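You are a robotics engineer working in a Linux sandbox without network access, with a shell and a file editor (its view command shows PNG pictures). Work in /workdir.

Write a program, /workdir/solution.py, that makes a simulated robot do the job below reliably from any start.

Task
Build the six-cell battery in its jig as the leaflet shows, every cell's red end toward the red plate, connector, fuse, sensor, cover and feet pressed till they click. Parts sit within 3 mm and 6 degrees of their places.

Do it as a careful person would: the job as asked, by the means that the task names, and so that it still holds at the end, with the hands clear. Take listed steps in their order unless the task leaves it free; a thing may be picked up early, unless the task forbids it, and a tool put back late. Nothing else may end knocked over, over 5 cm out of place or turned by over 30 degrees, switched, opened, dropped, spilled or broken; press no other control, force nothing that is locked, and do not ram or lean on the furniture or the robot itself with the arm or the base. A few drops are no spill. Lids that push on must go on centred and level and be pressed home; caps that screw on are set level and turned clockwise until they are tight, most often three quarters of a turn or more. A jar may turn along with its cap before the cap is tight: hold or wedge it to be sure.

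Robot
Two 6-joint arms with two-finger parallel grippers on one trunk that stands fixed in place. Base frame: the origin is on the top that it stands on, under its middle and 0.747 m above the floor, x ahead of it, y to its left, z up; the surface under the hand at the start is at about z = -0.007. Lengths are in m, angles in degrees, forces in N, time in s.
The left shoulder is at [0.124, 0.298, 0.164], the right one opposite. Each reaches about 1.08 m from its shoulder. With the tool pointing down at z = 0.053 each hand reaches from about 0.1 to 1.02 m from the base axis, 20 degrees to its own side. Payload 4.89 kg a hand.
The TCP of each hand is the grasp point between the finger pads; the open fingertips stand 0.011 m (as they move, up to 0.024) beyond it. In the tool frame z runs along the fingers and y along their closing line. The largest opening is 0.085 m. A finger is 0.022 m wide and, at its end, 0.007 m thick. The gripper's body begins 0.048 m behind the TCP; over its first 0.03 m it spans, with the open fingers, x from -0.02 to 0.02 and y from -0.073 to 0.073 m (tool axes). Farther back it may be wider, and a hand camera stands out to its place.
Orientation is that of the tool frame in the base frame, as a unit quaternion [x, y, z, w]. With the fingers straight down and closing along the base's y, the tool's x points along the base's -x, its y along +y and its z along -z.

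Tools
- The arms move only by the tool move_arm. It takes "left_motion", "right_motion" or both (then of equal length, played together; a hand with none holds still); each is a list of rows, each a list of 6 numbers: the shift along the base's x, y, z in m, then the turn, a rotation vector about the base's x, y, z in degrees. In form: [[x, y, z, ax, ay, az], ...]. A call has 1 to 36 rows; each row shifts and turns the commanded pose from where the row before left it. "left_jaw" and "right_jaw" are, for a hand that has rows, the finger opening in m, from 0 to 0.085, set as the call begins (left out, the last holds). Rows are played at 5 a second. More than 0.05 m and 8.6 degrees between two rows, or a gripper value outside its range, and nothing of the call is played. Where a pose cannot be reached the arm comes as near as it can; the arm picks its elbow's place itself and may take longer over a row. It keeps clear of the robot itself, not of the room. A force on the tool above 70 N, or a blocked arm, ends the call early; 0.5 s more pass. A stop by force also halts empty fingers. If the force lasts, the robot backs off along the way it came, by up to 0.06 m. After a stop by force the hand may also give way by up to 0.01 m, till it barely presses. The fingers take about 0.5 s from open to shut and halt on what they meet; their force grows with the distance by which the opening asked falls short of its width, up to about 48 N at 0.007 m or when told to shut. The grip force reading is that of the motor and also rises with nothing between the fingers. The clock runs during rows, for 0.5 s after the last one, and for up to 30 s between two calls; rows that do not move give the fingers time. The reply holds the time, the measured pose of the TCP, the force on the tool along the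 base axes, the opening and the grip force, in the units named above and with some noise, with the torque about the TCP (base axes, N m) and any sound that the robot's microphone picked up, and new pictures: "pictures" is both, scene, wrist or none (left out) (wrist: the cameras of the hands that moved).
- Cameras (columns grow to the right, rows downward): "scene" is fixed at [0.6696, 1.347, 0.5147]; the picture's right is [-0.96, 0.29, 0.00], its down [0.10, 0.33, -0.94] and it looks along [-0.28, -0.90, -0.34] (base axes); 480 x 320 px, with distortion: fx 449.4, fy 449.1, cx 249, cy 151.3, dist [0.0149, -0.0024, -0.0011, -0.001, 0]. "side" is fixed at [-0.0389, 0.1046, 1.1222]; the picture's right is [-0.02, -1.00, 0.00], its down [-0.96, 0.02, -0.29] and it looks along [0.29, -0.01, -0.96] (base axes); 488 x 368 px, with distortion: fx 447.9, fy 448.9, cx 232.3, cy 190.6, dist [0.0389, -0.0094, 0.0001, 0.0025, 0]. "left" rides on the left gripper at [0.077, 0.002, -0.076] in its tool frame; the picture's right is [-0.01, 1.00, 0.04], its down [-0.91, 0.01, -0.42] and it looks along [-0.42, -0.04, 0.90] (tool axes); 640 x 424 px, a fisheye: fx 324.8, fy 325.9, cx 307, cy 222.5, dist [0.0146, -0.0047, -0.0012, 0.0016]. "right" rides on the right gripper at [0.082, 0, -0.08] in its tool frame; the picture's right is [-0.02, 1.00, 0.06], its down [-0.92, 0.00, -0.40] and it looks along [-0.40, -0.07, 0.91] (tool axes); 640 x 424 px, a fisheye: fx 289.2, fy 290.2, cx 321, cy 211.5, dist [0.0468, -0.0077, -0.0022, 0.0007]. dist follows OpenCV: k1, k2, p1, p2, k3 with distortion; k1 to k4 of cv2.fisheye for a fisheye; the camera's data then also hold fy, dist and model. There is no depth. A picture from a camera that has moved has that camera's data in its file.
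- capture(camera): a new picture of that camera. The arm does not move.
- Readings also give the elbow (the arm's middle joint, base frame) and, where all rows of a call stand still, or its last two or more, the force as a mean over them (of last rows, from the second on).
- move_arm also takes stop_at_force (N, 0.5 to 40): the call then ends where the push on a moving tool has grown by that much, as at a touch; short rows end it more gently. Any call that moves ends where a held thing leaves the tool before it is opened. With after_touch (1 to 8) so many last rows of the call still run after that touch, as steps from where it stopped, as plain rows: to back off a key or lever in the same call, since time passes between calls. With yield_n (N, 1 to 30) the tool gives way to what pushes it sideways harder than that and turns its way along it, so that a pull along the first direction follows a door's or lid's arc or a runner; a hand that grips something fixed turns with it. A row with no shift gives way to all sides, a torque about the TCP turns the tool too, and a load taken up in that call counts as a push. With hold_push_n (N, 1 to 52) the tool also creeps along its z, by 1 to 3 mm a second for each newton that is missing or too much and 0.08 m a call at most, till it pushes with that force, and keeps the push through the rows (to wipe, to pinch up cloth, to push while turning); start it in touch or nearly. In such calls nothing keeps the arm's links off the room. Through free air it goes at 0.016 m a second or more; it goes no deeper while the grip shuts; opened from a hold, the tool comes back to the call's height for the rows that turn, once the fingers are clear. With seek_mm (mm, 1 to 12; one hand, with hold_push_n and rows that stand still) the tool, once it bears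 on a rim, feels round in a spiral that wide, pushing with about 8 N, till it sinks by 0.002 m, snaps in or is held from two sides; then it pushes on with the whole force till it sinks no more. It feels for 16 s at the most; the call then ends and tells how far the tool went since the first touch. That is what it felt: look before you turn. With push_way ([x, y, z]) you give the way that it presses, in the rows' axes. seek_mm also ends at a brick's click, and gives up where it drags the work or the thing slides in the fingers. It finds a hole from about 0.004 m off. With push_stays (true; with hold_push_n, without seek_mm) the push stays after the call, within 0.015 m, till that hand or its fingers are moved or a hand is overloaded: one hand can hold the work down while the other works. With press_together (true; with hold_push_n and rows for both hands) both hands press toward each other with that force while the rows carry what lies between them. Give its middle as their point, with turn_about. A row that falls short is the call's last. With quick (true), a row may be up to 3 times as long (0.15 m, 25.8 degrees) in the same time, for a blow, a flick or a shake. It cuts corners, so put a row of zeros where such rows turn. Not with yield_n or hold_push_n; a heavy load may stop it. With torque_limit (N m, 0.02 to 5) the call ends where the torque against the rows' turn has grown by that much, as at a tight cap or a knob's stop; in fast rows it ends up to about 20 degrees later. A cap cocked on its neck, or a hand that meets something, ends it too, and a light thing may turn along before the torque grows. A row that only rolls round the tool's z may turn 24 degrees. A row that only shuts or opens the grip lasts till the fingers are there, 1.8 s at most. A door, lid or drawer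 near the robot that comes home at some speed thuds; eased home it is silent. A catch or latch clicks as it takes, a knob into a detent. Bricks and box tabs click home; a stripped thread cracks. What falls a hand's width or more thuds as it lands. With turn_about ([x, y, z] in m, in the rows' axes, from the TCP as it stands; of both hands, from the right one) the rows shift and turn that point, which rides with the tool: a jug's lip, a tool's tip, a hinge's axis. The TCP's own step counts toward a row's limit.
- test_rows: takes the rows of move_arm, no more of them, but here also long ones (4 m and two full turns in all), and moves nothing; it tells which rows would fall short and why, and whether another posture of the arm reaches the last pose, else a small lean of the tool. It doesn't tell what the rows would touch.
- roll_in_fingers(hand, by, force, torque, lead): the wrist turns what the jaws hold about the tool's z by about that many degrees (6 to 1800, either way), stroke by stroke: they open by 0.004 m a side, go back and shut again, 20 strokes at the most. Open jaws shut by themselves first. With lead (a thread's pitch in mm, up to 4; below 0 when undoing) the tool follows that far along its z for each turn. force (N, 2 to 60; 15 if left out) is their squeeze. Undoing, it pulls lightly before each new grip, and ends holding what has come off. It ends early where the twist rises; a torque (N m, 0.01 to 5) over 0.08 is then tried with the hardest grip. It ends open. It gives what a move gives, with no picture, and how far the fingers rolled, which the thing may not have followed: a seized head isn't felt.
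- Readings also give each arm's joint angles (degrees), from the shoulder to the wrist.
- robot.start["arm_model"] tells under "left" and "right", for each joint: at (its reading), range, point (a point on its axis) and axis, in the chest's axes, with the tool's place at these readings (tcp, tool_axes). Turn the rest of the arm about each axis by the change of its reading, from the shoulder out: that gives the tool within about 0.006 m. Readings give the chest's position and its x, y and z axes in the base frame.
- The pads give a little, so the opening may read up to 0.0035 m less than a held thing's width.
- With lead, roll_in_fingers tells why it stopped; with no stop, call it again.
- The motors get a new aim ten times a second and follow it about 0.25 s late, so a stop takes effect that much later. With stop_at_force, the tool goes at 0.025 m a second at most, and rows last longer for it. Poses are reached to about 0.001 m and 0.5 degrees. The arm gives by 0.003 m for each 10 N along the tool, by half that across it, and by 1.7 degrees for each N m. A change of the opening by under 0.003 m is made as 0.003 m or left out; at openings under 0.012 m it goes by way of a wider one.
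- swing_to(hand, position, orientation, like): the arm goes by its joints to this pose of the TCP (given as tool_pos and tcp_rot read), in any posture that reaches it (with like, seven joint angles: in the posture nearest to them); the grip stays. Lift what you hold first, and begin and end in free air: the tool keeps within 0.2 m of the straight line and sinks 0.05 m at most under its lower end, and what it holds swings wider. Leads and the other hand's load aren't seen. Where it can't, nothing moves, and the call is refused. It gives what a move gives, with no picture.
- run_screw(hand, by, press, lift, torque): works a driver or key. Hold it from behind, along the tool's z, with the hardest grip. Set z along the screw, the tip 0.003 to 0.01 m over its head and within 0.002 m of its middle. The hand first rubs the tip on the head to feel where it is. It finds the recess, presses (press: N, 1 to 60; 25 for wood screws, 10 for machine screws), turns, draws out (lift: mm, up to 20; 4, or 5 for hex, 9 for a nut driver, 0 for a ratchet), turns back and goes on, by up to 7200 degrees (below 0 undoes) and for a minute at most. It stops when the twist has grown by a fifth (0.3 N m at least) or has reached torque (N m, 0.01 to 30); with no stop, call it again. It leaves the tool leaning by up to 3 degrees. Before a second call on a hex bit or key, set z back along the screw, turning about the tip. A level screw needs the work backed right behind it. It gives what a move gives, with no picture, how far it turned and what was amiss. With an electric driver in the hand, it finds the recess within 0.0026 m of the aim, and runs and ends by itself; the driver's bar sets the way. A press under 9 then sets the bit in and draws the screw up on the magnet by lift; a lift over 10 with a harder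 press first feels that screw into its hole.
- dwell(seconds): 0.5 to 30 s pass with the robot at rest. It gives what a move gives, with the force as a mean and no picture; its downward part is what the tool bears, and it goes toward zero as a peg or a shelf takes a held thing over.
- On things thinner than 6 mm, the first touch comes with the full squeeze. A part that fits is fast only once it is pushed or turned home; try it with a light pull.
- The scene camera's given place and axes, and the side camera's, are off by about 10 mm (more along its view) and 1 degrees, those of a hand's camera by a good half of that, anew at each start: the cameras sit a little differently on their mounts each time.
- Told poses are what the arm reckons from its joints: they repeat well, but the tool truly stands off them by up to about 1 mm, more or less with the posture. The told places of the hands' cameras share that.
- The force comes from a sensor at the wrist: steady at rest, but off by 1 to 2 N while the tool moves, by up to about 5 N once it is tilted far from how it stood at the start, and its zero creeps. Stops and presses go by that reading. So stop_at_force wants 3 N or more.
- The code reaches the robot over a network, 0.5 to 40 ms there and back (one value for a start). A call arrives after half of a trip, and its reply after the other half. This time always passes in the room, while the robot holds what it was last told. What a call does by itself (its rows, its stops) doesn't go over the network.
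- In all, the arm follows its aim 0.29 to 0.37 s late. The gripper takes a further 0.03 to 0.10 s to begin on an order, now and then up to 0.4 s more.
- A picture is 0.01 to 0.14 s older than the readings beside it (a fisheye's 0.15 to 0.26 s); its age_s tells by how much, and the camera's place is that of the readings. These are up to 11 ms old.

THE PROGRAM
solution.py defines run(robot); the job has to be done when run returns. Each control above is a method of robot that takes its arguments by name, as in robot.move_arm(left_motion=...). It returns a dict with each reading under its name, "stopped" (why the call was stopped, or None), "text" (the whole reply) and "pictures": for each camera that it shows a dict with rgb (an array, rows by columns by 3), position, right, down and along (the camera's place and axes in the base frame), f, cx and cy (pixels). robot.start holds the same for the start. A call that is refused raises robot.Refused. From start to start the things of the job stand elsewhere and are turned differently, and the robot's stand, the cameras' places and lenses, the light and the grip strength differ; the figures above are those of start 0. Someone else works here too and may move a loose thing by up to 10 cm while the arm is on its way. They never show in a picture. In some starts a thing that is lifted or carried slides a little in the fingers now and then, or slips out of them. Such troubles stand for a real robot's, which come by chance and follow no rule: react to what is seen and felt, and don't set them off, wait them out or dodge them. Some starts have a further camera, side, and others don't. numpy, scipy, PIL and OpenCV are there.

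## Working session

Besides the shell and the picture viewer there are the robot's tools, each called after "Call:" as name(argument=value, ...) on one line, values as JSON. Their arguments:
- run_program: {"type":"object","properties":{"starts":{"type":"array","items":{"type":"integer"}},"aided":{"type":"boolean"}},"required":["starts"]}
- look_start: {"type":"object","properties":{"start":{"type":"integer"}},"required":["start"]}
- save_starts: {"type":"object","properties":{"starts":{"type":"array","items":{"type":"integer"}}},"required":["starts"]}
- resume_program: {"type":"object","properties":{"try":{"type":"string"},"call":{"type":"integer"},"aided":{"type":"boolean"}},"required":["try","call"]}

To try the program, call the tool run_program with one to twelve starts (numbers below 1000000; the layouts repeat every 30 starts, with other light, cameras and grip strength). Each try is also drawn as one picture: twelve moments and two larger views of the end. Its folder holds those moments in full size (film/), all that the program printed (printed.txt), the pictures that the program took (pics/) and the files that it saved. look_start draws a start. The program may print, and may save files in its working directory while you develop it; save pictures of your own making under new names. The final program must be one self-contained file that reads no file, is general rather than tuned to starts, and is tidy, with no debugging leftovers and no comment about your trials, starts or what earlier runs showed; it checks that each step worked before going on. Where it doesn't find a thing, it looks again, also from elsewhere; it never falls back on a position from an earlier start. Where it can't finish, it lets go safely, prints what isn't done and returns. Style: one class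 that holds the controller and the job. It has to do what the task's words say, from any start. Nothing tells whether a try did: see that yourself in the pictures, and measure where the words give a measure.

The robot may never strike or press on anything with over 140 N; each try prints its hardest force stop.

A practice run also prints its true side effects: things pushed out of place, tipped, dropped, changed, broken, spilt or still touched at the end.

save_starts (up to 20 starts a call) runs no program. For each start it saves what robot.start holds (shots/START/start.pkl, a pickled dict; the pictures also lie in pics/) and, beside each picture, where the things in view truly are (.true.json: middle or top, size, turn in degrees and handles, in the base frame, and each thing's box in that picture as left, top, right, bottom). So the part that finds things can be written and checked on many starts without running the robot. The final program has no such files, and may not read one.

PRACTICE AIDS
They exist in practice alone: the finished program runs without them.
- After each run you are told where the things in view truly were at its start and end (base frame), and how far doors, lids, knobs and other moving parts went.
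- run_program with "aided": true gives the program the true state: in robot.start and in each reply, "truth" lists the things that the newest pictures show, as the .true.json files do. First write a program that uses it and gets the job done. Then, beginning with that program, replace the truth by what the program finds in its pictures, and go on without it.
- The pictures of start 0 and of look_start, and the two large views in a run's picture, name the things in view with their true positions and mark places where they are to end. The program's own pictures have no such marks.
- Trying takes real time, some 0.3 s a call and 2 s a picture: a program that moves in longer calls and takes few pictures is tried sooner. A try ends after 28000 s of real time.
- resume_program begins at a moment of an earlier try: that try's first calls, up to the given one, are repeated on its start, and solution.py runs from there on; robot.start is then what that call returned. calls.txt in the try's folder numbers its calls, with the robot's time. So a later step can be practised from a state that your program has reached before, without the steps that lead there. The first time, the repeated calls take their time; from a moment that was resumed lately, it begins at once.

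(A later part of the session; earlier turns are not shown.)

View /workdir/v/a.png

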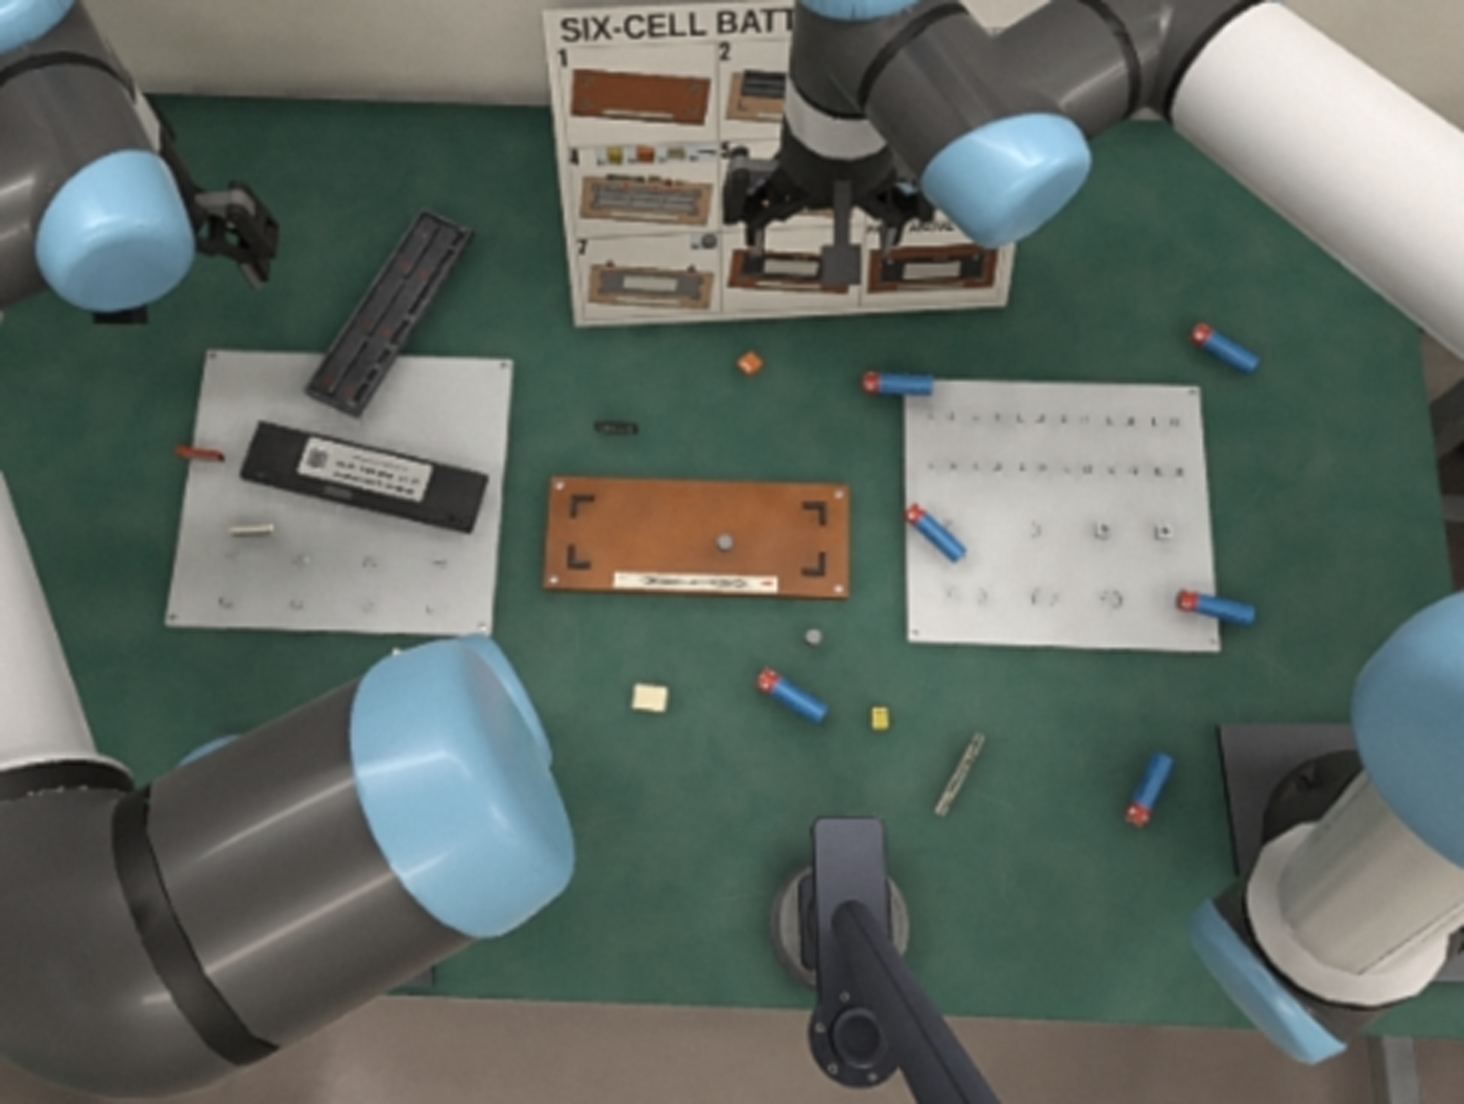

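View /workdir/v/b.png

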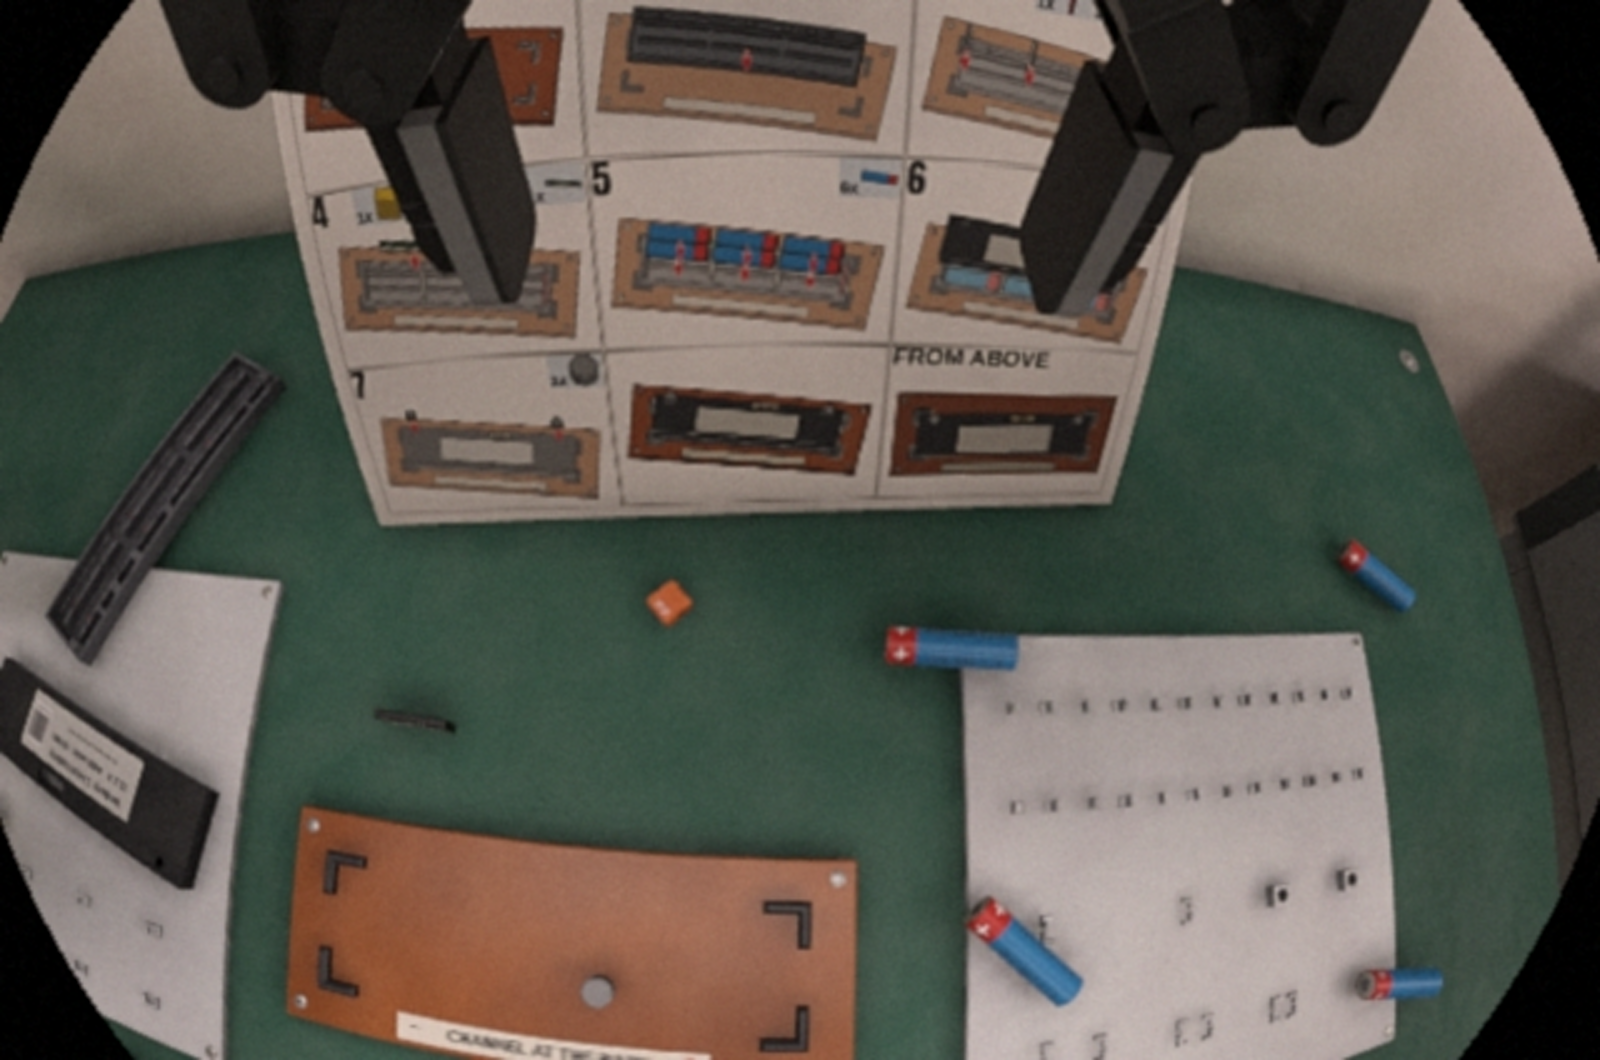

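View /workdir/v/side0.png

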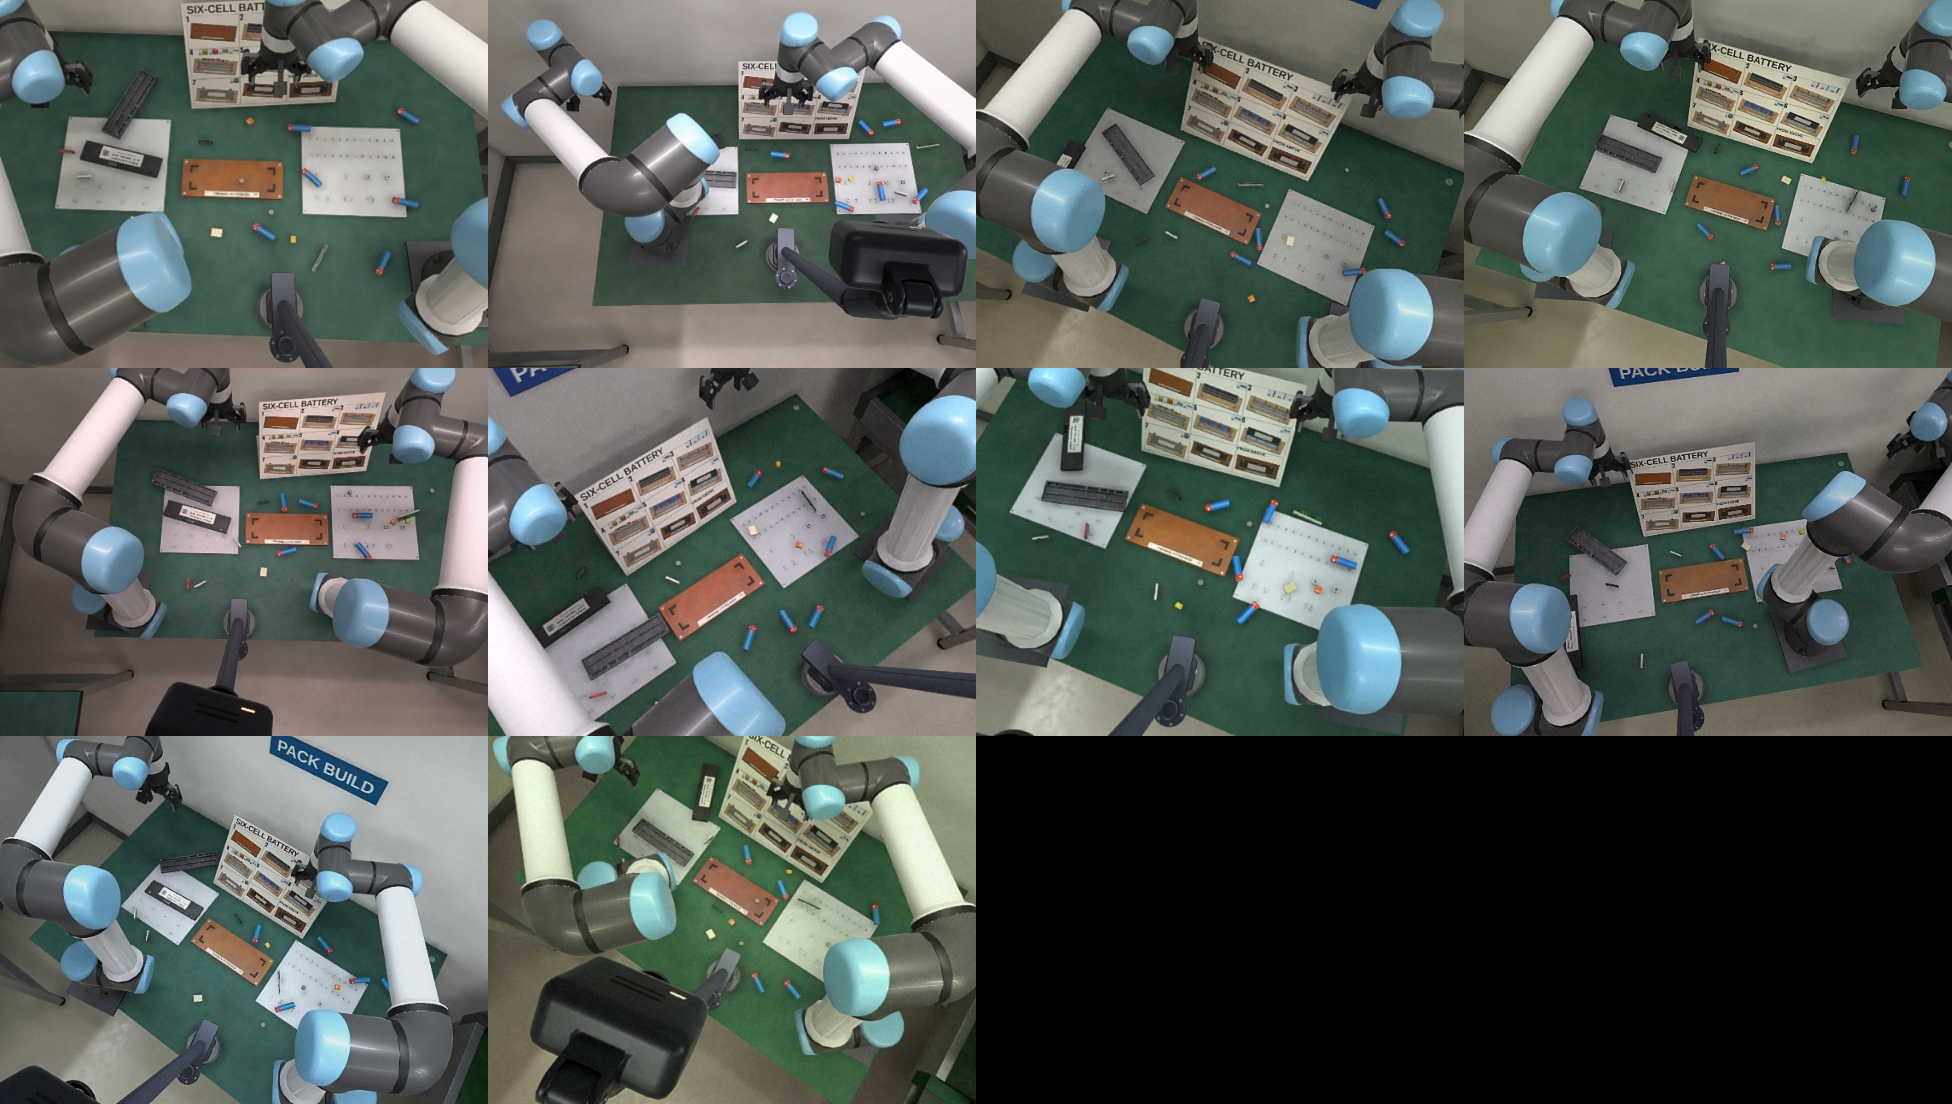

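View /workdir/v/side1.png

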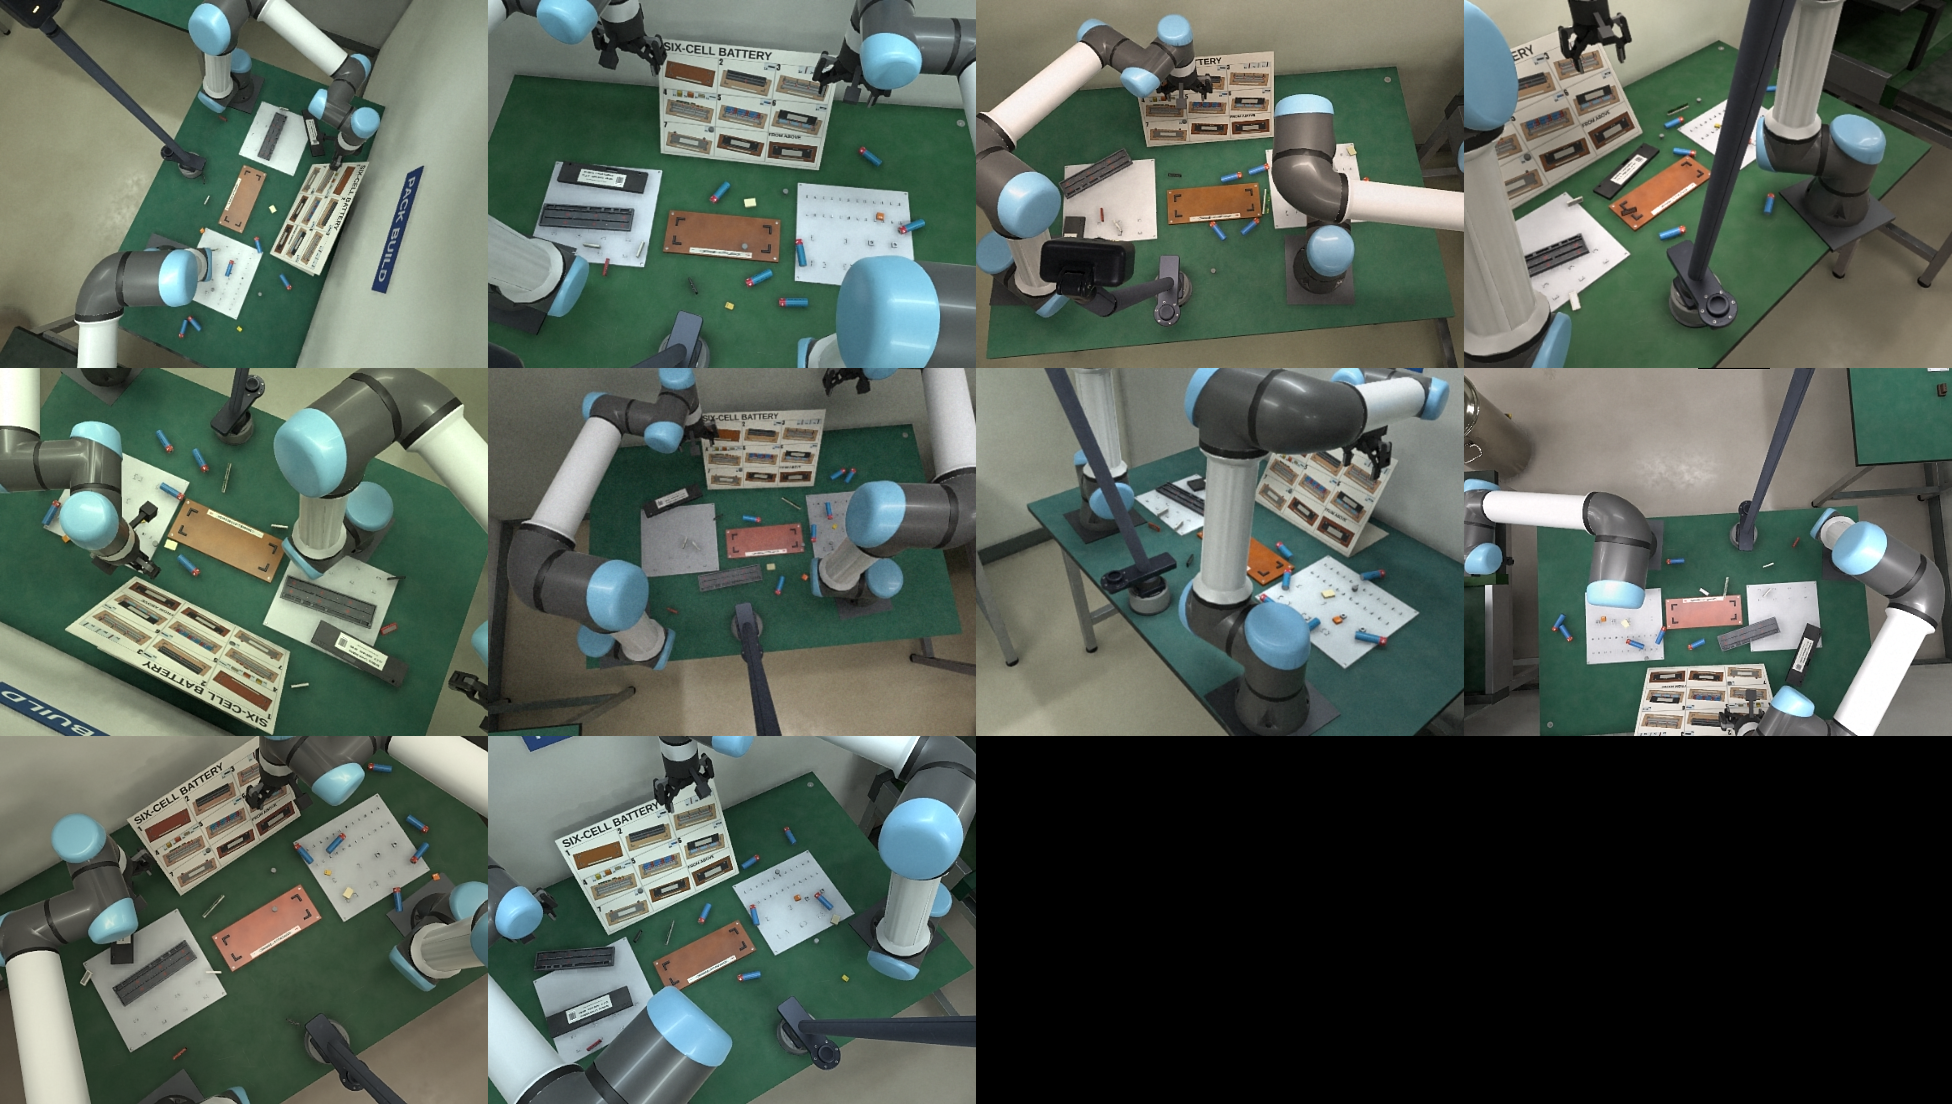

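View /workdir/v/side2.png

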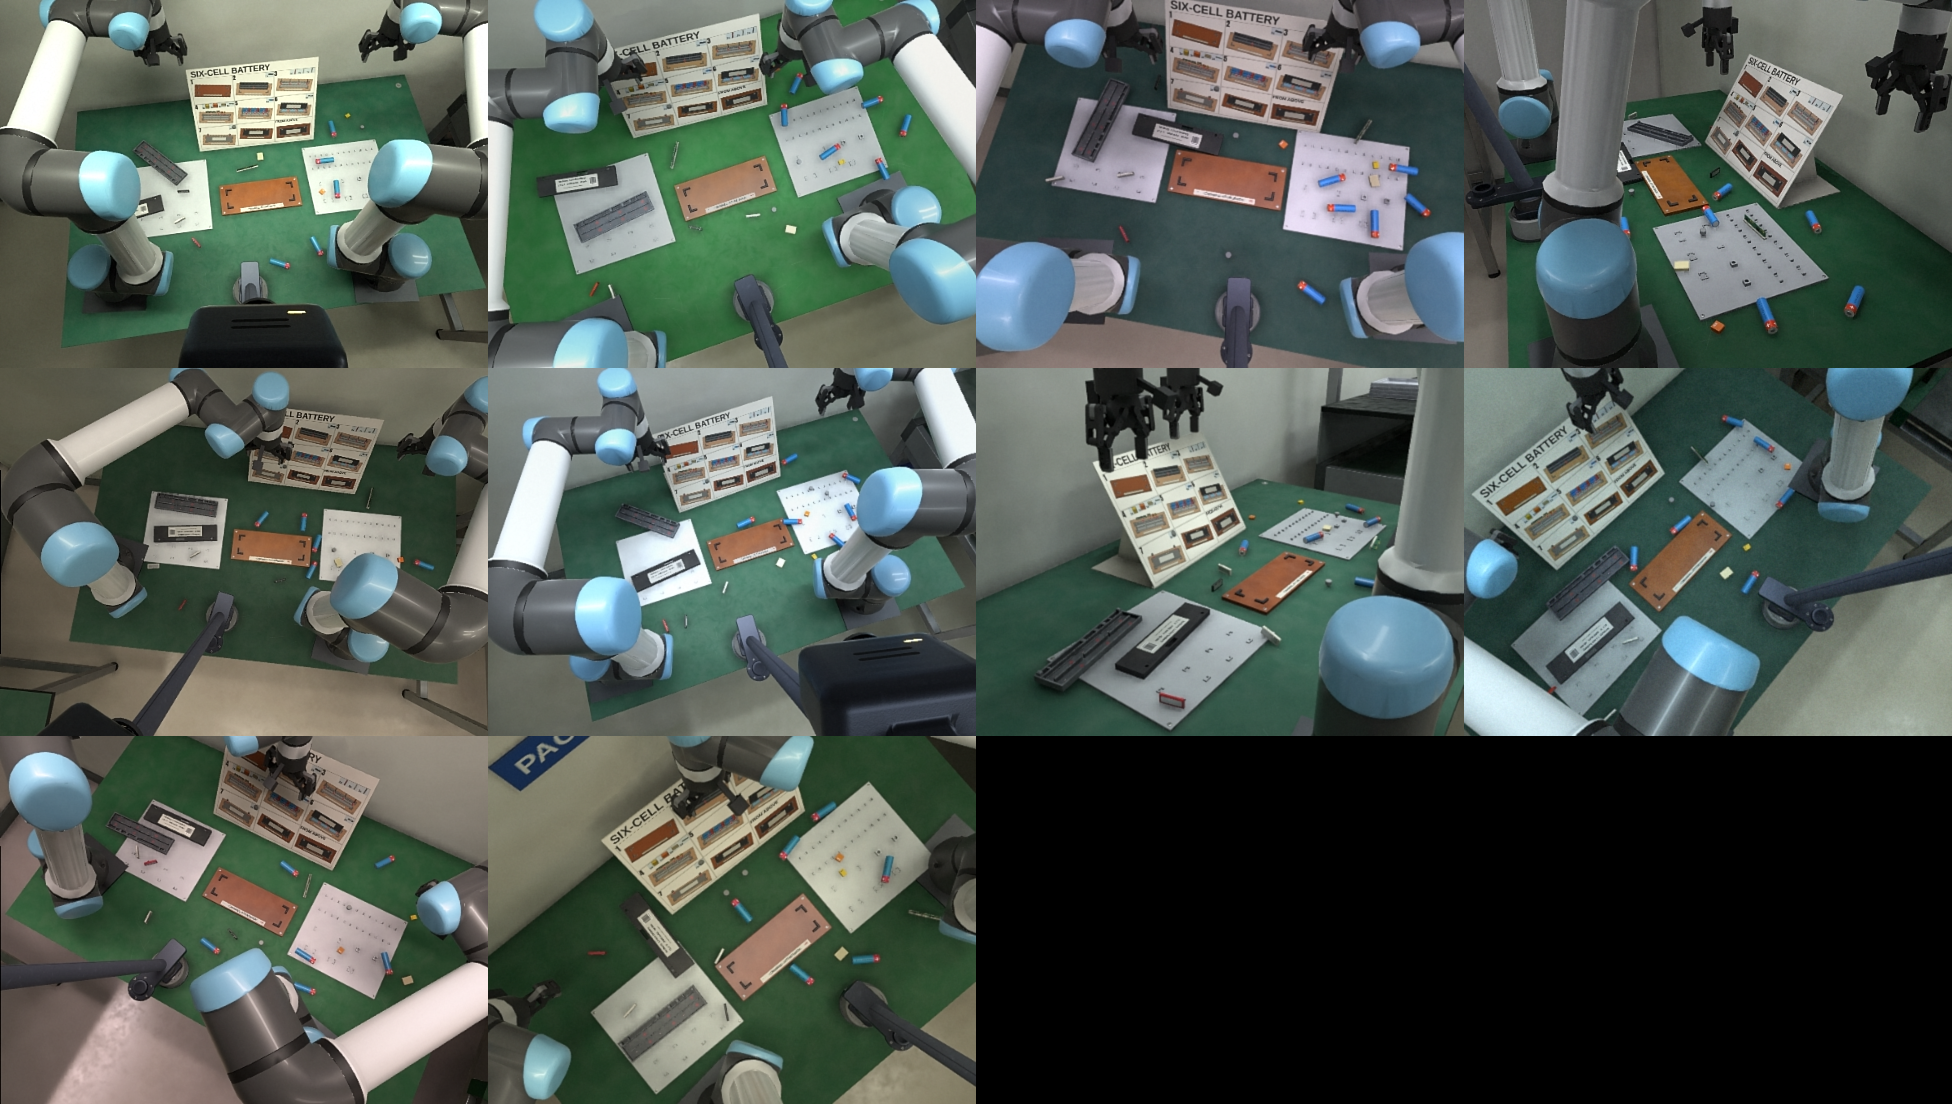

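```bash
cd /workdir; python3 - <<'E'
import json,glob,pickle,numpy as np,collections
A=collections.defaultdict(list)
for s in range(30):
    T={}
    for f in glob.glob(f'/workdir/shots/{s}/pics/*.true.json'):
        for t in json.load(open(f))['things']:
            T[(t['name'],tuple(t['centre']))]=t
    d=pickle.load(open(f'shots/{s}/start.pkl','rb'))
    sh=[t for t in T.values() if t['name']=='battery shell'][0]
    P=d['pictures']
    print(s,'sc %.3f'%sh['size'][0],'z',min(t['foot_top_z'][0] for t in T.values() if t['name']!='battery cell'),'L',d['left_tool_pos'],'R',d['right_tool_pos'],[ (P[c]['model'][:4],P[c]['f'],P[c]['rgb'].shape[:2]) for c in ('left','right')])
    for t in T.values(): A[t['name']].append((s,t))
for n,l in A.items():
    c=np.array([t['centre'] for s,t in l])
    print(n,len(l),c.min(0),c.max(0),'tilts',sorted(collections.Counter(t['tilt'] for s,t in l).items()) if 'cell' not in n else '')
print(A['rubber foot'])
print([t['yaw'] for s,t in A['battery shell']]);print([t['yaw'] for s,t in A['battery cover']])
E
```

```text
0 sc 0.212 z -0.007 L [0.445, 0.4688, 0.2613] R [0.4744, 0.0169, 0.2517] [('fish', 324.8, (424, 640)), ('fish', 289.2, (424, 640))]
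1 sc 0.233 z 0.0 L [0.426, 0.62, 0.24] R [0.3867, 0.0303, 0.3221] [('fish', 297.4, (424, 640)), ('fish', 310.0, (424, 640))]
2 sc 0.217 z -0.006 L [0.614, 0.2176, 0.2686] R [0.5976, -0.2182, 0.3078] [('fish', 305.0, (424, 640)), ('fish', 308.1, (424, 640))]
3 sc 0.210 z -0.005 L [0.5463, 0.1295, 0.2917] R [0.521, -0.3808, 0.2531] [('fish', 311.0, (424, 640)), ('fish', 323.4, (424, 640))]
4 sc 0.240 z -0.002 L [0.5558, 0.0746, 0.2999] R [0.4853, -0.377, 0.322] [('fish', 328.2, (424, 640)), ('fish', 311.1, (424, 640))]
5 sc 0.225 z -0.004 L [0.5912, 0.2662, 0.3351] R [0.6348, -0.2626, 0.2935] [('fish', 308.0, (424, 640)), ('fish', 295.8, (424, 640))]
6 sc 0.223 z -0.003 L [0.5146, 0.2234, 0.2656] R [0.5178, -0.2158, 0.3] [('fish', 311.1, (424, 640)), ('fish', 301.4, (424, 640))]
7 sc 0.240 z -0.01 L [0.6439, 0.0686, 0.2386] R [0.468, -0.8118, 0.2821] [('fish', 291.6, (424, 640)), ('fish', 305.6, (424, 640))]
8 sc 0.235 z -0.009 L [0.609, 0.4299, 0.3062] R [0.5487, -0.1186, 0.2584] [('fish', 297.0, (424, 640)), ('fish', 321.6, (424, 640))]
9 sc 0.230 z -0.005 L [0.352, 0.5045, 0.2579] R [0.4742, 0.0275, 0.2577] [('fish', 332.1, (424, 640)), ('fish', 297.5, (424, 640))]
10 sc 0.225 z -0.009 L [0.5353, 0.1675, 0.2381] R [0.3656, -0.8448, 0.3038] [('fish', 288.9, (424, 640)), ('fish', 310.8, (424, 640))]
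11 sc 0.222 z -0.007 L [0.4999, 0.2538, 0.2877] R [0.5281, -0.1902, 0.3094] [('fish', 328.9, (424, 640)), ('fish', 322.1, (424, 640))]
12 sc 0.225 z -0.004 L [0.4725, -0.0456, 0.2646] R [0.1659, -0.801, 0.2817] [('fish', 317.2, (424, 640)), ('fish', 310.1, (424, 640))]
13 sc 0.208 z -0.006 L [0.4733, -0.0269, 0.2839] R [0.5153, -0.6182, 0.3285] [('fish', 338.6, (424, 640)), ('fish', 295.1, (424, 640))]
14 sc 0.243 z -0.002 L [0.3, 0.774, 0.318] R [0.4659, 0.0898, 0.282] [('fish', 326.9, (424, 640)), ('fish', 333.9, (424, 640))]
15 sc 0.226 z -0.002 L [0.5589, 0.049, 0.2632] R [0.6197, -0.4172, 0.3214] [('fish', 320.3, (424, 640)), ('fish', 317.9, (424, 640))]
16 sc 0.239 z -0.003 L [0.5225, 0.2058, 0.2368] R [0.5404, -0.1498, 0.2729] [('fish', 326.2, (424, 640)), ('fish', 295.4, (424, 640))]
17 sc 0.240 z -0.002 L [0.5608, -0.013, 0.3365] R [0.1711, -0.8113, 0.2467] [('fish', 313.0, (424, 640)), ('fish', 327.4, (424, 640))]
18 sc 0.218 z -0.005 L [0.5412, 0.1483, 0.2468] R [0.515, -0.2214, 0.2474] [('fish', 295.0, (424, 640)), ('fish', 319.1, (424, 640))]
19 sc 0.222 z -0.004 L [0.5166, 0.3944, 0.2667] R [0.5583, -0.0567, 0.3424] [('fish', 317.1, (424, 640)), ('fish', 307.6, (424, 640))]
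20 sc 0.222 z -0.005 L [0.6259, 0.2309, 0.3242] R [0.607, -0.3986, 0.3351] [('fish', 291.2, (424, 640)), ('fish', 301.8, (424, 640))]
21 sc 0.214 z -0.006 L [0.5551, 0.0807, 0.307] R [0.4791, -0.292, 0.2398] [('fish', 311.4, (424, 640)), ('fish', 300.3, (424, 640))]
22 sc 0.243 z -0.002 L [0.5035, 0.2478, 0.3061] R [0.5305, -0.1823, 0.2887] [('fish', 297.4, (424, 640)), ('fish', 320.1, (424, 640))]
23 sc 0.224 z -0.002 L [0.5275, 0.1925, 0.2474] R [0.6525, -0.325, 0.2657] [('fish', 311.5, (424, 640)), ('fish', 317.3, (424, 640))]
24 sc 0.224 z -0.006 L [0.4745, 0.0013, 0.2591] R [0.586, -0.4184, 0.2615] [('fish', 319.9, (424, 640)), ('fish', 291.0, (424, 640))]
25 sc 0.236 z -0.006 L [0.5364, 0.164, 0.2943] R [0.5798, -0.4317, 0.3031] [('fish', 296.8, (424, 640)), ('fish', 329.7, (424, 640))]
26 sc 0.210 z -0.003 L [0.5225, 0.2042, 0.2916] R [0.6314, -0.1661, 0.2653] [('fish', 308.6, (424, 640)), ('fish', 307.0, (424, 640))]
27 sc 0.235 z -0.01 L [0.5442, 0.3043, 0.2555] R [0.5527, -0.0963, 0.3155] [('fish', 323.2, (424, 640)), ('fish', 319.2, (424, 640))]
28 sc 0.224 z -0.007 L [0.5605, 0.0232, 0.2414] R [0.4891, -0.4616, 0.2754] [('fish', 305.6, (424, 640)), ('fish', 311.9, (424, 640))]
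29 sc 0.232 z -0.005 L [0.5135, 0.468, 0.2354] R [0.5583, -0.0578, 0.2862] [('fish', 311.4, (424, 640)), ('fish', 313.7, (424, 640))]
battery shell 30 [0.177 0.026 0.005] [0.606 0.491 0.015] tilts [(0, 23), (2, 3), (3, 3), (5, 1)]
minus plate 29 [ 0.086 -0.154 -0.001] [0.643 0.6   0.014] tilts [(0, 27), (13, 1), (90, 1)]
link plate 59 [ 0.033 -0.414 -0.004] [0.49  0.55  0.015] tilts [(0, 54), (18, 1), (90, 1), (94, 1), (95, 1), (96, 1)]
plus plate 30 [-0.003  0.142  0.   ] [0.579 0.657 0.014] tilts [(0, 26), (10, 1), (11, 1), (13, 1), (113, 1)]
battery cell 179 [ 0.031 -0.704  0.   ] [0.68  0.142 0.017] tilts 
protection board 30 [ 0.036 -0.592  0.001] [0.585 0.121 0.014] tilts [(0, 22), (6, 2), (7, 1), (9, 1), (79, 1), (100, 3)]
battery connector 30 [ 0.105 -0.555 -0.006] [0.467 0.151 0.01 ] tilts [(90, 30)]
thermal fuse 30 [ 0.079 -0.538 -0.004] [0.569 0.06  0.01 ] tilts [(83, 1), (90, 28), (108, 1)]
heat sensor 30 [ 0.039 -0.588 -0.006] [0.627 0.04  0.01 ] tilts [(43, 1), (90, 29)]
battery cover 30 [ 0.1   -0.026  0.   ] [0.576 0.628 0.012] tilts [(0, 14), (2, 7), (3, 3), (4, 2), (6, 3), (7, 1)]
rubber foot 3 [ 0.272 -0.445 -0.001] [0.458 0.011 0.013] tilts [(0, 3)]
[(9, {'name': 'rubber foot', 'centre': [0.272, 0.011, 0.013], 'size': [0.014, 0.014, 0.016], 'yaw': -29.0, 'tilt': 0, 'foot_top_z': [0.005, 0.021], 'box': [-17, 101, -5, 115]}), (10, {'name': 'rubber foot', 'centre': [0.275, -0.445, 0.005], 'size': [0.014, 0.014, 0.015], 'yaw': -173.0, 'tilt': 0, 'foot_top_z': [-0.003, 0.013]}), (10, {'name': 'rubber foot', 'centre': [0.458, -0.396, -0.001], 'size': [0.014, 0.014, 0.015], 'yaw': -14.0, 'tilt': 0, 'foot_top_z': [-0.009, 0.007], 'box': [13, 125, 23, 136]})]
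[153.0, -92.0, 52.0, 72.0, 71.0, 79.0, -88.0, 39.0, -54.0, -99.0, -92.0, -78.0, 122.0, -91.0, -73.0, 90.0, -78.0, -68.0, -92.0, 58.0, 49.0, -88.0, 162.0, -58.0, -82.0, -127.0, -88.0, -105.0, 103.0, -98.0]
[75.0, -69.0, 170.0, -112.0, 76.0, 85.0, 13.0, -4.0, 84.0, 17.0, -60.0, -83.0, 178.0, -61.0, -81.0, 103.0, -6.0, -19.0, -33.0, 77.0, -75.0, -104.0, -102.0, -92.0, 108.0, -80.0, 90.0, 75.0, -77.0, -8.0]
```

```bash
cd /workdir; cat > base0.py <<'E'
import numpy as np, cv2, pickle, os, time
from scipy.spatial.transform import Rotation as Rot
DOWN=np.array([[-1.,0,0],[0,1,0],[0,0,-1]])
def rz(d): return Rot.from_euler('z',d,degrees=True).as_matrix()
def ry(d): return Rot.from_euler('y',d,degrees=True).as_matrix()
def rx(d): return Rot.from_euler('x',d,degrees=True).as_matrix()
class B:
    def __init__(s,robot):
        s.r=robot; s.last=robot.start; s.log=[]
        s.p={h:np.array(robot.start[h+'_tool_pos']) for h in('left','right')}
        s.R={h:Rot.from_quat(robot.start[h+'_tcp_rot']).as_matrix() for h in('left','right')}
        s.cam={}
        for h in s.p:
            c=robot.start['pictures'].get(h) or robot.capture(camera=h)['pictures'][h]
            s.cam[h]=(s.R[h].T@(c['position']-s.p[h]), s.R[h].T@np.stack([c['right'],c['down'],c['along']],1))
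    def go(s,h,p=None,R=None,jaw=None,step=0.045,**k):
        p=s.p[h] if p is None else np.array(p,float); R=s.R[h] if R is None else R
        d=p-s.p[h]; w=Rot.from_matrix(R@s.R[h].T).as_rotvec(degrees=True)
        n=int(max(1,np.ceil(np.linalg.norm(d)/step),np.ceil(np.linalg.norm(w)/8)))
        rows=[list(map(float,np.r_[d/n,w/n]))]*n
        while rows:
            a={h+'_motion':rows[:36]}
            if jaw is not None: a[h+'_jaw']=jaw
            s.last=s.r.move_arm(**a,**k); rows=rows[36:]
            if s.last['stopped']: print('STOP',s.last['stopped']); break
        s.p[h]=p; s.R[h]=R
        if s.last['stopped']:
            s.p[h]=np.array(s.last[h+'_tool_pos']); s.R[h]=Rot.from_quat(s.last[h+'_tcp_rot']).as_matrix()
        return s.last
    def look(s,h,pt,dist,R,tag=''):
        t,C=s.cam[h]
        ray=C@np.array([0,-.2,1]); ray/=np.linalg.norm(ray)
        r=s.go(h,np.array(pt)-R@(t+ray*dist),R)
        print(tag,'err',np.round(np.array(r[h+'_tool_pos'])-s.p[h],4))
        return s.snap(h,tag)
    def snap(s,h,tag=''):
        t=time.time()
        r=s.r.capture(camera=h); s.log.append((tag,h,r)); return r
E
cat base0.py > solution.py; cat >> solution.py <<'E'
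def run(robot):
    print(os.getcwd(), [a for a in dir(robot) if not a.startswith('_')])
    b=B(robot)
    print(robot.start.get('truth'))
    T={t['name']:t for t in robot.start['truth']} if isinstance(robot.start['truth'],list) else None
    h='right'
    b.go(h,[0.42,0.02,0.25])
    r=b.look(h,[0.62,0.02,0.12],0.30,ry(-30)@DOWN,'leaf')
    print(r['text'],r.keys())
    for (x,z) in ((0.66,0.19),(0.62,0.12),(0.57,0.04)):
        for y in (0.14,0.02,-0.10):
            b.look(h,[x,y,z],0.17,ry(-30)@DOWN,'leaf')
    b.go(h,[0.4,0.1,0.15],DOWN)
    b.look(h,[0.33,0.11,0.0],0.18,DOWN,'jig')
    b.look(h,[0.33,0.0,0.0],0.13,DOWN,'jig')
    b.look(h,[0.33,0.08,0.01],0.13,DOWN,'foot')
    b.look(h,[0.495,0.06,0.0],0.125,DOWN,'fuse')
    b.go(h,[0.4,-0.3,0.25],DOWN)
    h='left'
    for a in (63,-117):
      for d in (-0.06,0,0.06):
        b.look(h,np.array([0.549,0.39,0.015])+rz(153)@[d,0,0],0.125,rz(a)@DOWN,'shell')
    b.look(h,[0.386,0.404,0.01],0.14,rz(-15)@DOWN,'cover')
    print(b.last['text'])
    pickle.dump(b.log,open('log.pkl','wb'))
E
```

```text
(no output)
```

Call:
run_program(starts=[0], aided=true)

```text
start 0: the program ran to its end; ended at 46 s after 45 calls; force stops 0; side effects: none; picture: runs/003_start0/film.png
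truly, at the start (base frame, m): battery shell middle [0.549, 0.39, 0.006], turned 153.0 degrees; minus plate middle [0.433, 0.182, 0.001], turned -5.0 degrees; link plate middle [0.336, 0.498, 0.007], turned -177.0 degrees; link plate middle [0.22, 0.351, 0.001], turned -22.0 degrees; plus plate middle [0.408, 0.55, 0.007], turned -7.0 degrees; battery cell middle [0.186, 0.031, 0.001], turned 56.0 degrees; battery cell middle [0.106, -0.259, 0.001], turned 149.0 degrees; battery cell middle [0.503, -0.368, 0.001], turned 53.0 degrees; battery cell middle [0.328, -0.097, 0.007], turned 44.0 degrees; battery cell middle [0.259, -0.329, 0.007], turned 75.0 degrees; battery cell middle [0.47, -0.072, 0.006], turned 82.0 degrees; protection board middle [0.12, -0.106, 0.001], turned 149.0 degrees; battery connector middle [0.187, 0.151, -0.004], turned -98.0 degrees; thermal fuse middle [0.495, 0.06, -0.004], turned -139.0 degrees; heat sensor middle [0.168, -0.042, -0.004], turned 91.0 degrees; battery cover middle [0.386, 0.404, 0.005], turned 75.0 degrees
truly, at the end (base frame, m): battery shell middle [0.549, 0.39, 0.006], turned 153.0 degrees; minus plate middle [0.433, 0.182, 0.001], turned -5.0 degrees; link plate middle [0.336, 0.498, 0.007], turned -177.0 degrees; link plate middle [0.22, 0.351, 0.001], turned -22.0 degrees; plus plate middle [0.408, 0.55, 0.007], turned -7.0 degrees; battery cell middle [0.186, 0.031, 0.001], turned 56.0 degrees; battery cell middle [0.106, -0.259, 0.001], turned 149.0 degrees; battery cell middle [0.503, -0.368, 0.001], turned 53.0 degrees; battery cell middle [0.328, -0.097, 0.007], turned 44.0 degrees; battery cell middle [0.259, -0.329, 0.007], turned 75.0 degrees; battery cell middle [0.47, -0.072, 0.006], turned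 82.0 degrees; protection board middle [0.12, -0.106, 0.001], turned 149.0 degrees; battery connector middle [0.187, 0.151, -0.004], turned -98.0 degrees; thermal fuse middle [0.495, 0.06, -0.004], turned -139.0 degrees; heat sensor middle [0.168, -0.042, -0.004], turned 91.0 degrees; battery cover middle [0.386, 0.404, 0.005], turned 75.0 degrees
: 75.0, 'tilt': 0, 'foot_top_z': [-0.002, 0.016]}, {'name': 'battery cell', 'centre': [0.47, -0.072, 0.006], 'size': [0.061, 0.017, 0.017], 'yaw': 82.0, 'tilt': 9, 'foot_top_z': [-0.007, 0.019]}, {'name': 'protection board', 'centre': [0.12, -0.106, 0.001], 'size': [0.075, 0.007, 0.017], 'yaw': 149.0, 'tilt': 0, 'foot_top_z': [-0.007, 0.01]}, {'name': 'battery connector', 'centre': [0.187, 0.151, -0.004], 'size': [0.026, 0.007, 0.02], 'yaw': -98.0, 'tilt': 90, 'foot_top_z': [-0.007, 0.0]}, {'name': 'thermal fuse', 'centre': [0.495, 0.06, -0.004], 'size': [0.015, 0.007, 0.017], 'yaw': -139.0, 'tilt': 90, 'foot_top_z': [-0.007, 0.0]}, {'name': 'heat sensor', 'centre': [0.168, -0.042, -0.004], 'size': [0.011, 0.007, 0.017], 'yaw': 91.0, 'tilt': 90, 'foot_top_z': [-0.007, 0.0]}, {'name': 'battery cover', 'centre': [0.386, 0.404, 0.005], 'size': [0.212, 0.055, 0.012], 'yaw': 75.0, 'tilt': 0, 'foot_top_z': [-0.001, 0.01]}]
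leaf err [ 0.0001 -0.0003  0.0003]
taken dict_keys(['stopped', 'text', 'taken', 'truth', 'pictures'])
leaf err [ 0.0003 -0.0002 -0.0001]
leaf err [ 0.0006  0.0011 -0.0002]
leaf err [ 0.0006  0.0006 -0.0002]
leaf err [ 0.0005 -0.0009 -0.0002]
leaf err [ 0.0003  0.0006 -0.0002]
leaf err [-0.0002  0.0002 -0.0004]
leaf err [ 0.0012 -0.0004  0.0006]
leaf err [0.0006 0.0008 0.0001]
leaf err [0.0005 0.0003 0.0008]
jig err [0.0003 0.0007 0.0006]
jig err [0.0004 0.0004 0.0002]
foot err [0.0007 0.0006 0.0001]
fuse err [-0.0003  0.0002  0.0003]
shell err [-0.0003 -0.001  -0.0006]
shell err [ 0.0003  0.0003 -0.    ]
shell err [-0.     -0.0001 -0.0007]
shell err [-0.0011 -0.0002 -0.0003]
shell err [-0.0011  0.     -0.0003]
shell err [-0.0007 -0.0005 -0.0006]
cover err [-0.0002 -0.0003 -0.001 ]
time: 46.1
left_tool_pos: [0.4284, 0.396, 0.0677]
left_tcp_rot: [0.129, 0.992, 0.001, 0.0]
left_contact_force: [0.4, -0.2, -0.5]
left_ft_torque: [0.04, 0.03, 0.0]
left_opening: 0.0853
left_grasp_force: 0.1
left_joint angles: [-17.5, -4.4, 0.0, 139.6, 135.2, 90.1, -32.3]
left_elbow: [0.0311, 0.4041, 0.5881]
right_tool_pos: [0.4001, -0.2994, 0.251]
right_tcp_rot: [0.001, 1.0, 0.0, -0.001]
right_contact_force: [0.1, 1.1, -0.3]
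right_ft_torque: [-0.15, 0.02, 0.0]
right_opening: 0.0853
right_grasp_force: 0.1
right_joint angles: [-2.3, -20.8, 0.0, 120.8, 99.9, 90.0, -2.2]
right_elbow: [-0.09, -0.4071, 0.561]
left joints allow a turn about the tool's z of: [140.0, -200.0]
chest position: [0.0001, -0.0, 0.1638]
chest axes: [[1.0, 0.0, 0.0], [0.0, 1.0, 0.0], [0.0, 0.0, 1.0]]
```

```bash
cd /workdir; ls -R runs | head -80; head -c 700 runs/003_start0/printed.txt; head -20 runs/003_start0/calls.txt | cut -c1-200
```

```text
runs:
003_start0

runs/003_start0:
calls.txt
film
film.png
log.pkl
pics
printed.txt
solution.py

runs/003_start0/film:
00_0s.png
01_6s.png
02_6s.png
03_12s.png
04_18s.png
05_23s.png
06_23s.png
07_31s.png
08_41s.png
09_46s.png
10_46s.png
11_46s.png

runs/003_start0/pics:
000_left.json
000_left.png
000_right.json
000_right.png
000_scene.json
000_scene.png
000_side.json
000_side.png
003_right.json
003_right.png
005_right.json
005_right.png
008_right.json
008_right.png
010_right.json
010_right.png
012_right.json
012_right.png
015_right.json
015_right.png
017_right.json
017_right.png
019_right.json
019_right.png
022_right.json
022_right.png
024_right.json
024_right.png
027_right.json
027_right.png
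030_right.json
030_right.png
032_right.json
032_right.png
034_right.json
034_right.png
038_left.json
038_left.png
040_left.json
040_left.png
042_left.json
042_left.png
045_left.json
045_left.png
047_left.json
047_left.png
049_left.json
049_left.png
052_left.json
052_left.png
/workdir/runs/003_start0 ['Refused', 'start']
[{'name': 'battery shell', 'centre': [0.549, 0.39, 0.006], 'size': [0.212, 0.055, 0.018], 'yaw': 153.0, 'tilt': 2, 'foot_top_z': [-0.007, 0.019]}, {'name': 'minus plate', 'centre': [0.433, 0.182, 0.001], 'size': [0.005, 0.038, 0.016], 'yaw': -5.0, 'tilt': 0, 'foot_top_z': [-0.007, 0.009]}, {'name': 'link plate', 'centre': [0.336, 0.498, 0.007], 'size': [0.005, 0.038, 0.016], 'yaw': -177.0, 'tilt': 0, 'foot_top_z': [-0.001, 0.015]}, {'name': 'link plate', 'centre': [0.22, 0.351, 0.001], 'size': [0.005, 0.038, 0.016], 'yaw': -22.0, 'tilt': 0, 'foot_top_z': [-0.007, 0.009]}, {'name': 'plus plate', 'centre': [0.408, 0.55, 0.007], 'size': [0.005, 0.031 1.0 s move_arm
2 2.5 s move_arm
3 2.5 s capture
4 3.9 s move_arm
5 3.9 s capture
6 6.0 s move_arm
7 6.0 s capture
8 7.2 s move_arm
9 7.2 s capture
10 9.9 s move_arm
11 9.9 s capture
12 12.0 s move_arm
13 12.0 s capture
14 13.2 s move_arm
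15 13.2 s capture
16 15.9 s move_arm
17 15.9 s capture
18 18.0 s move_arm
19 18.0 s capture
20 19.2 s move_arm
```

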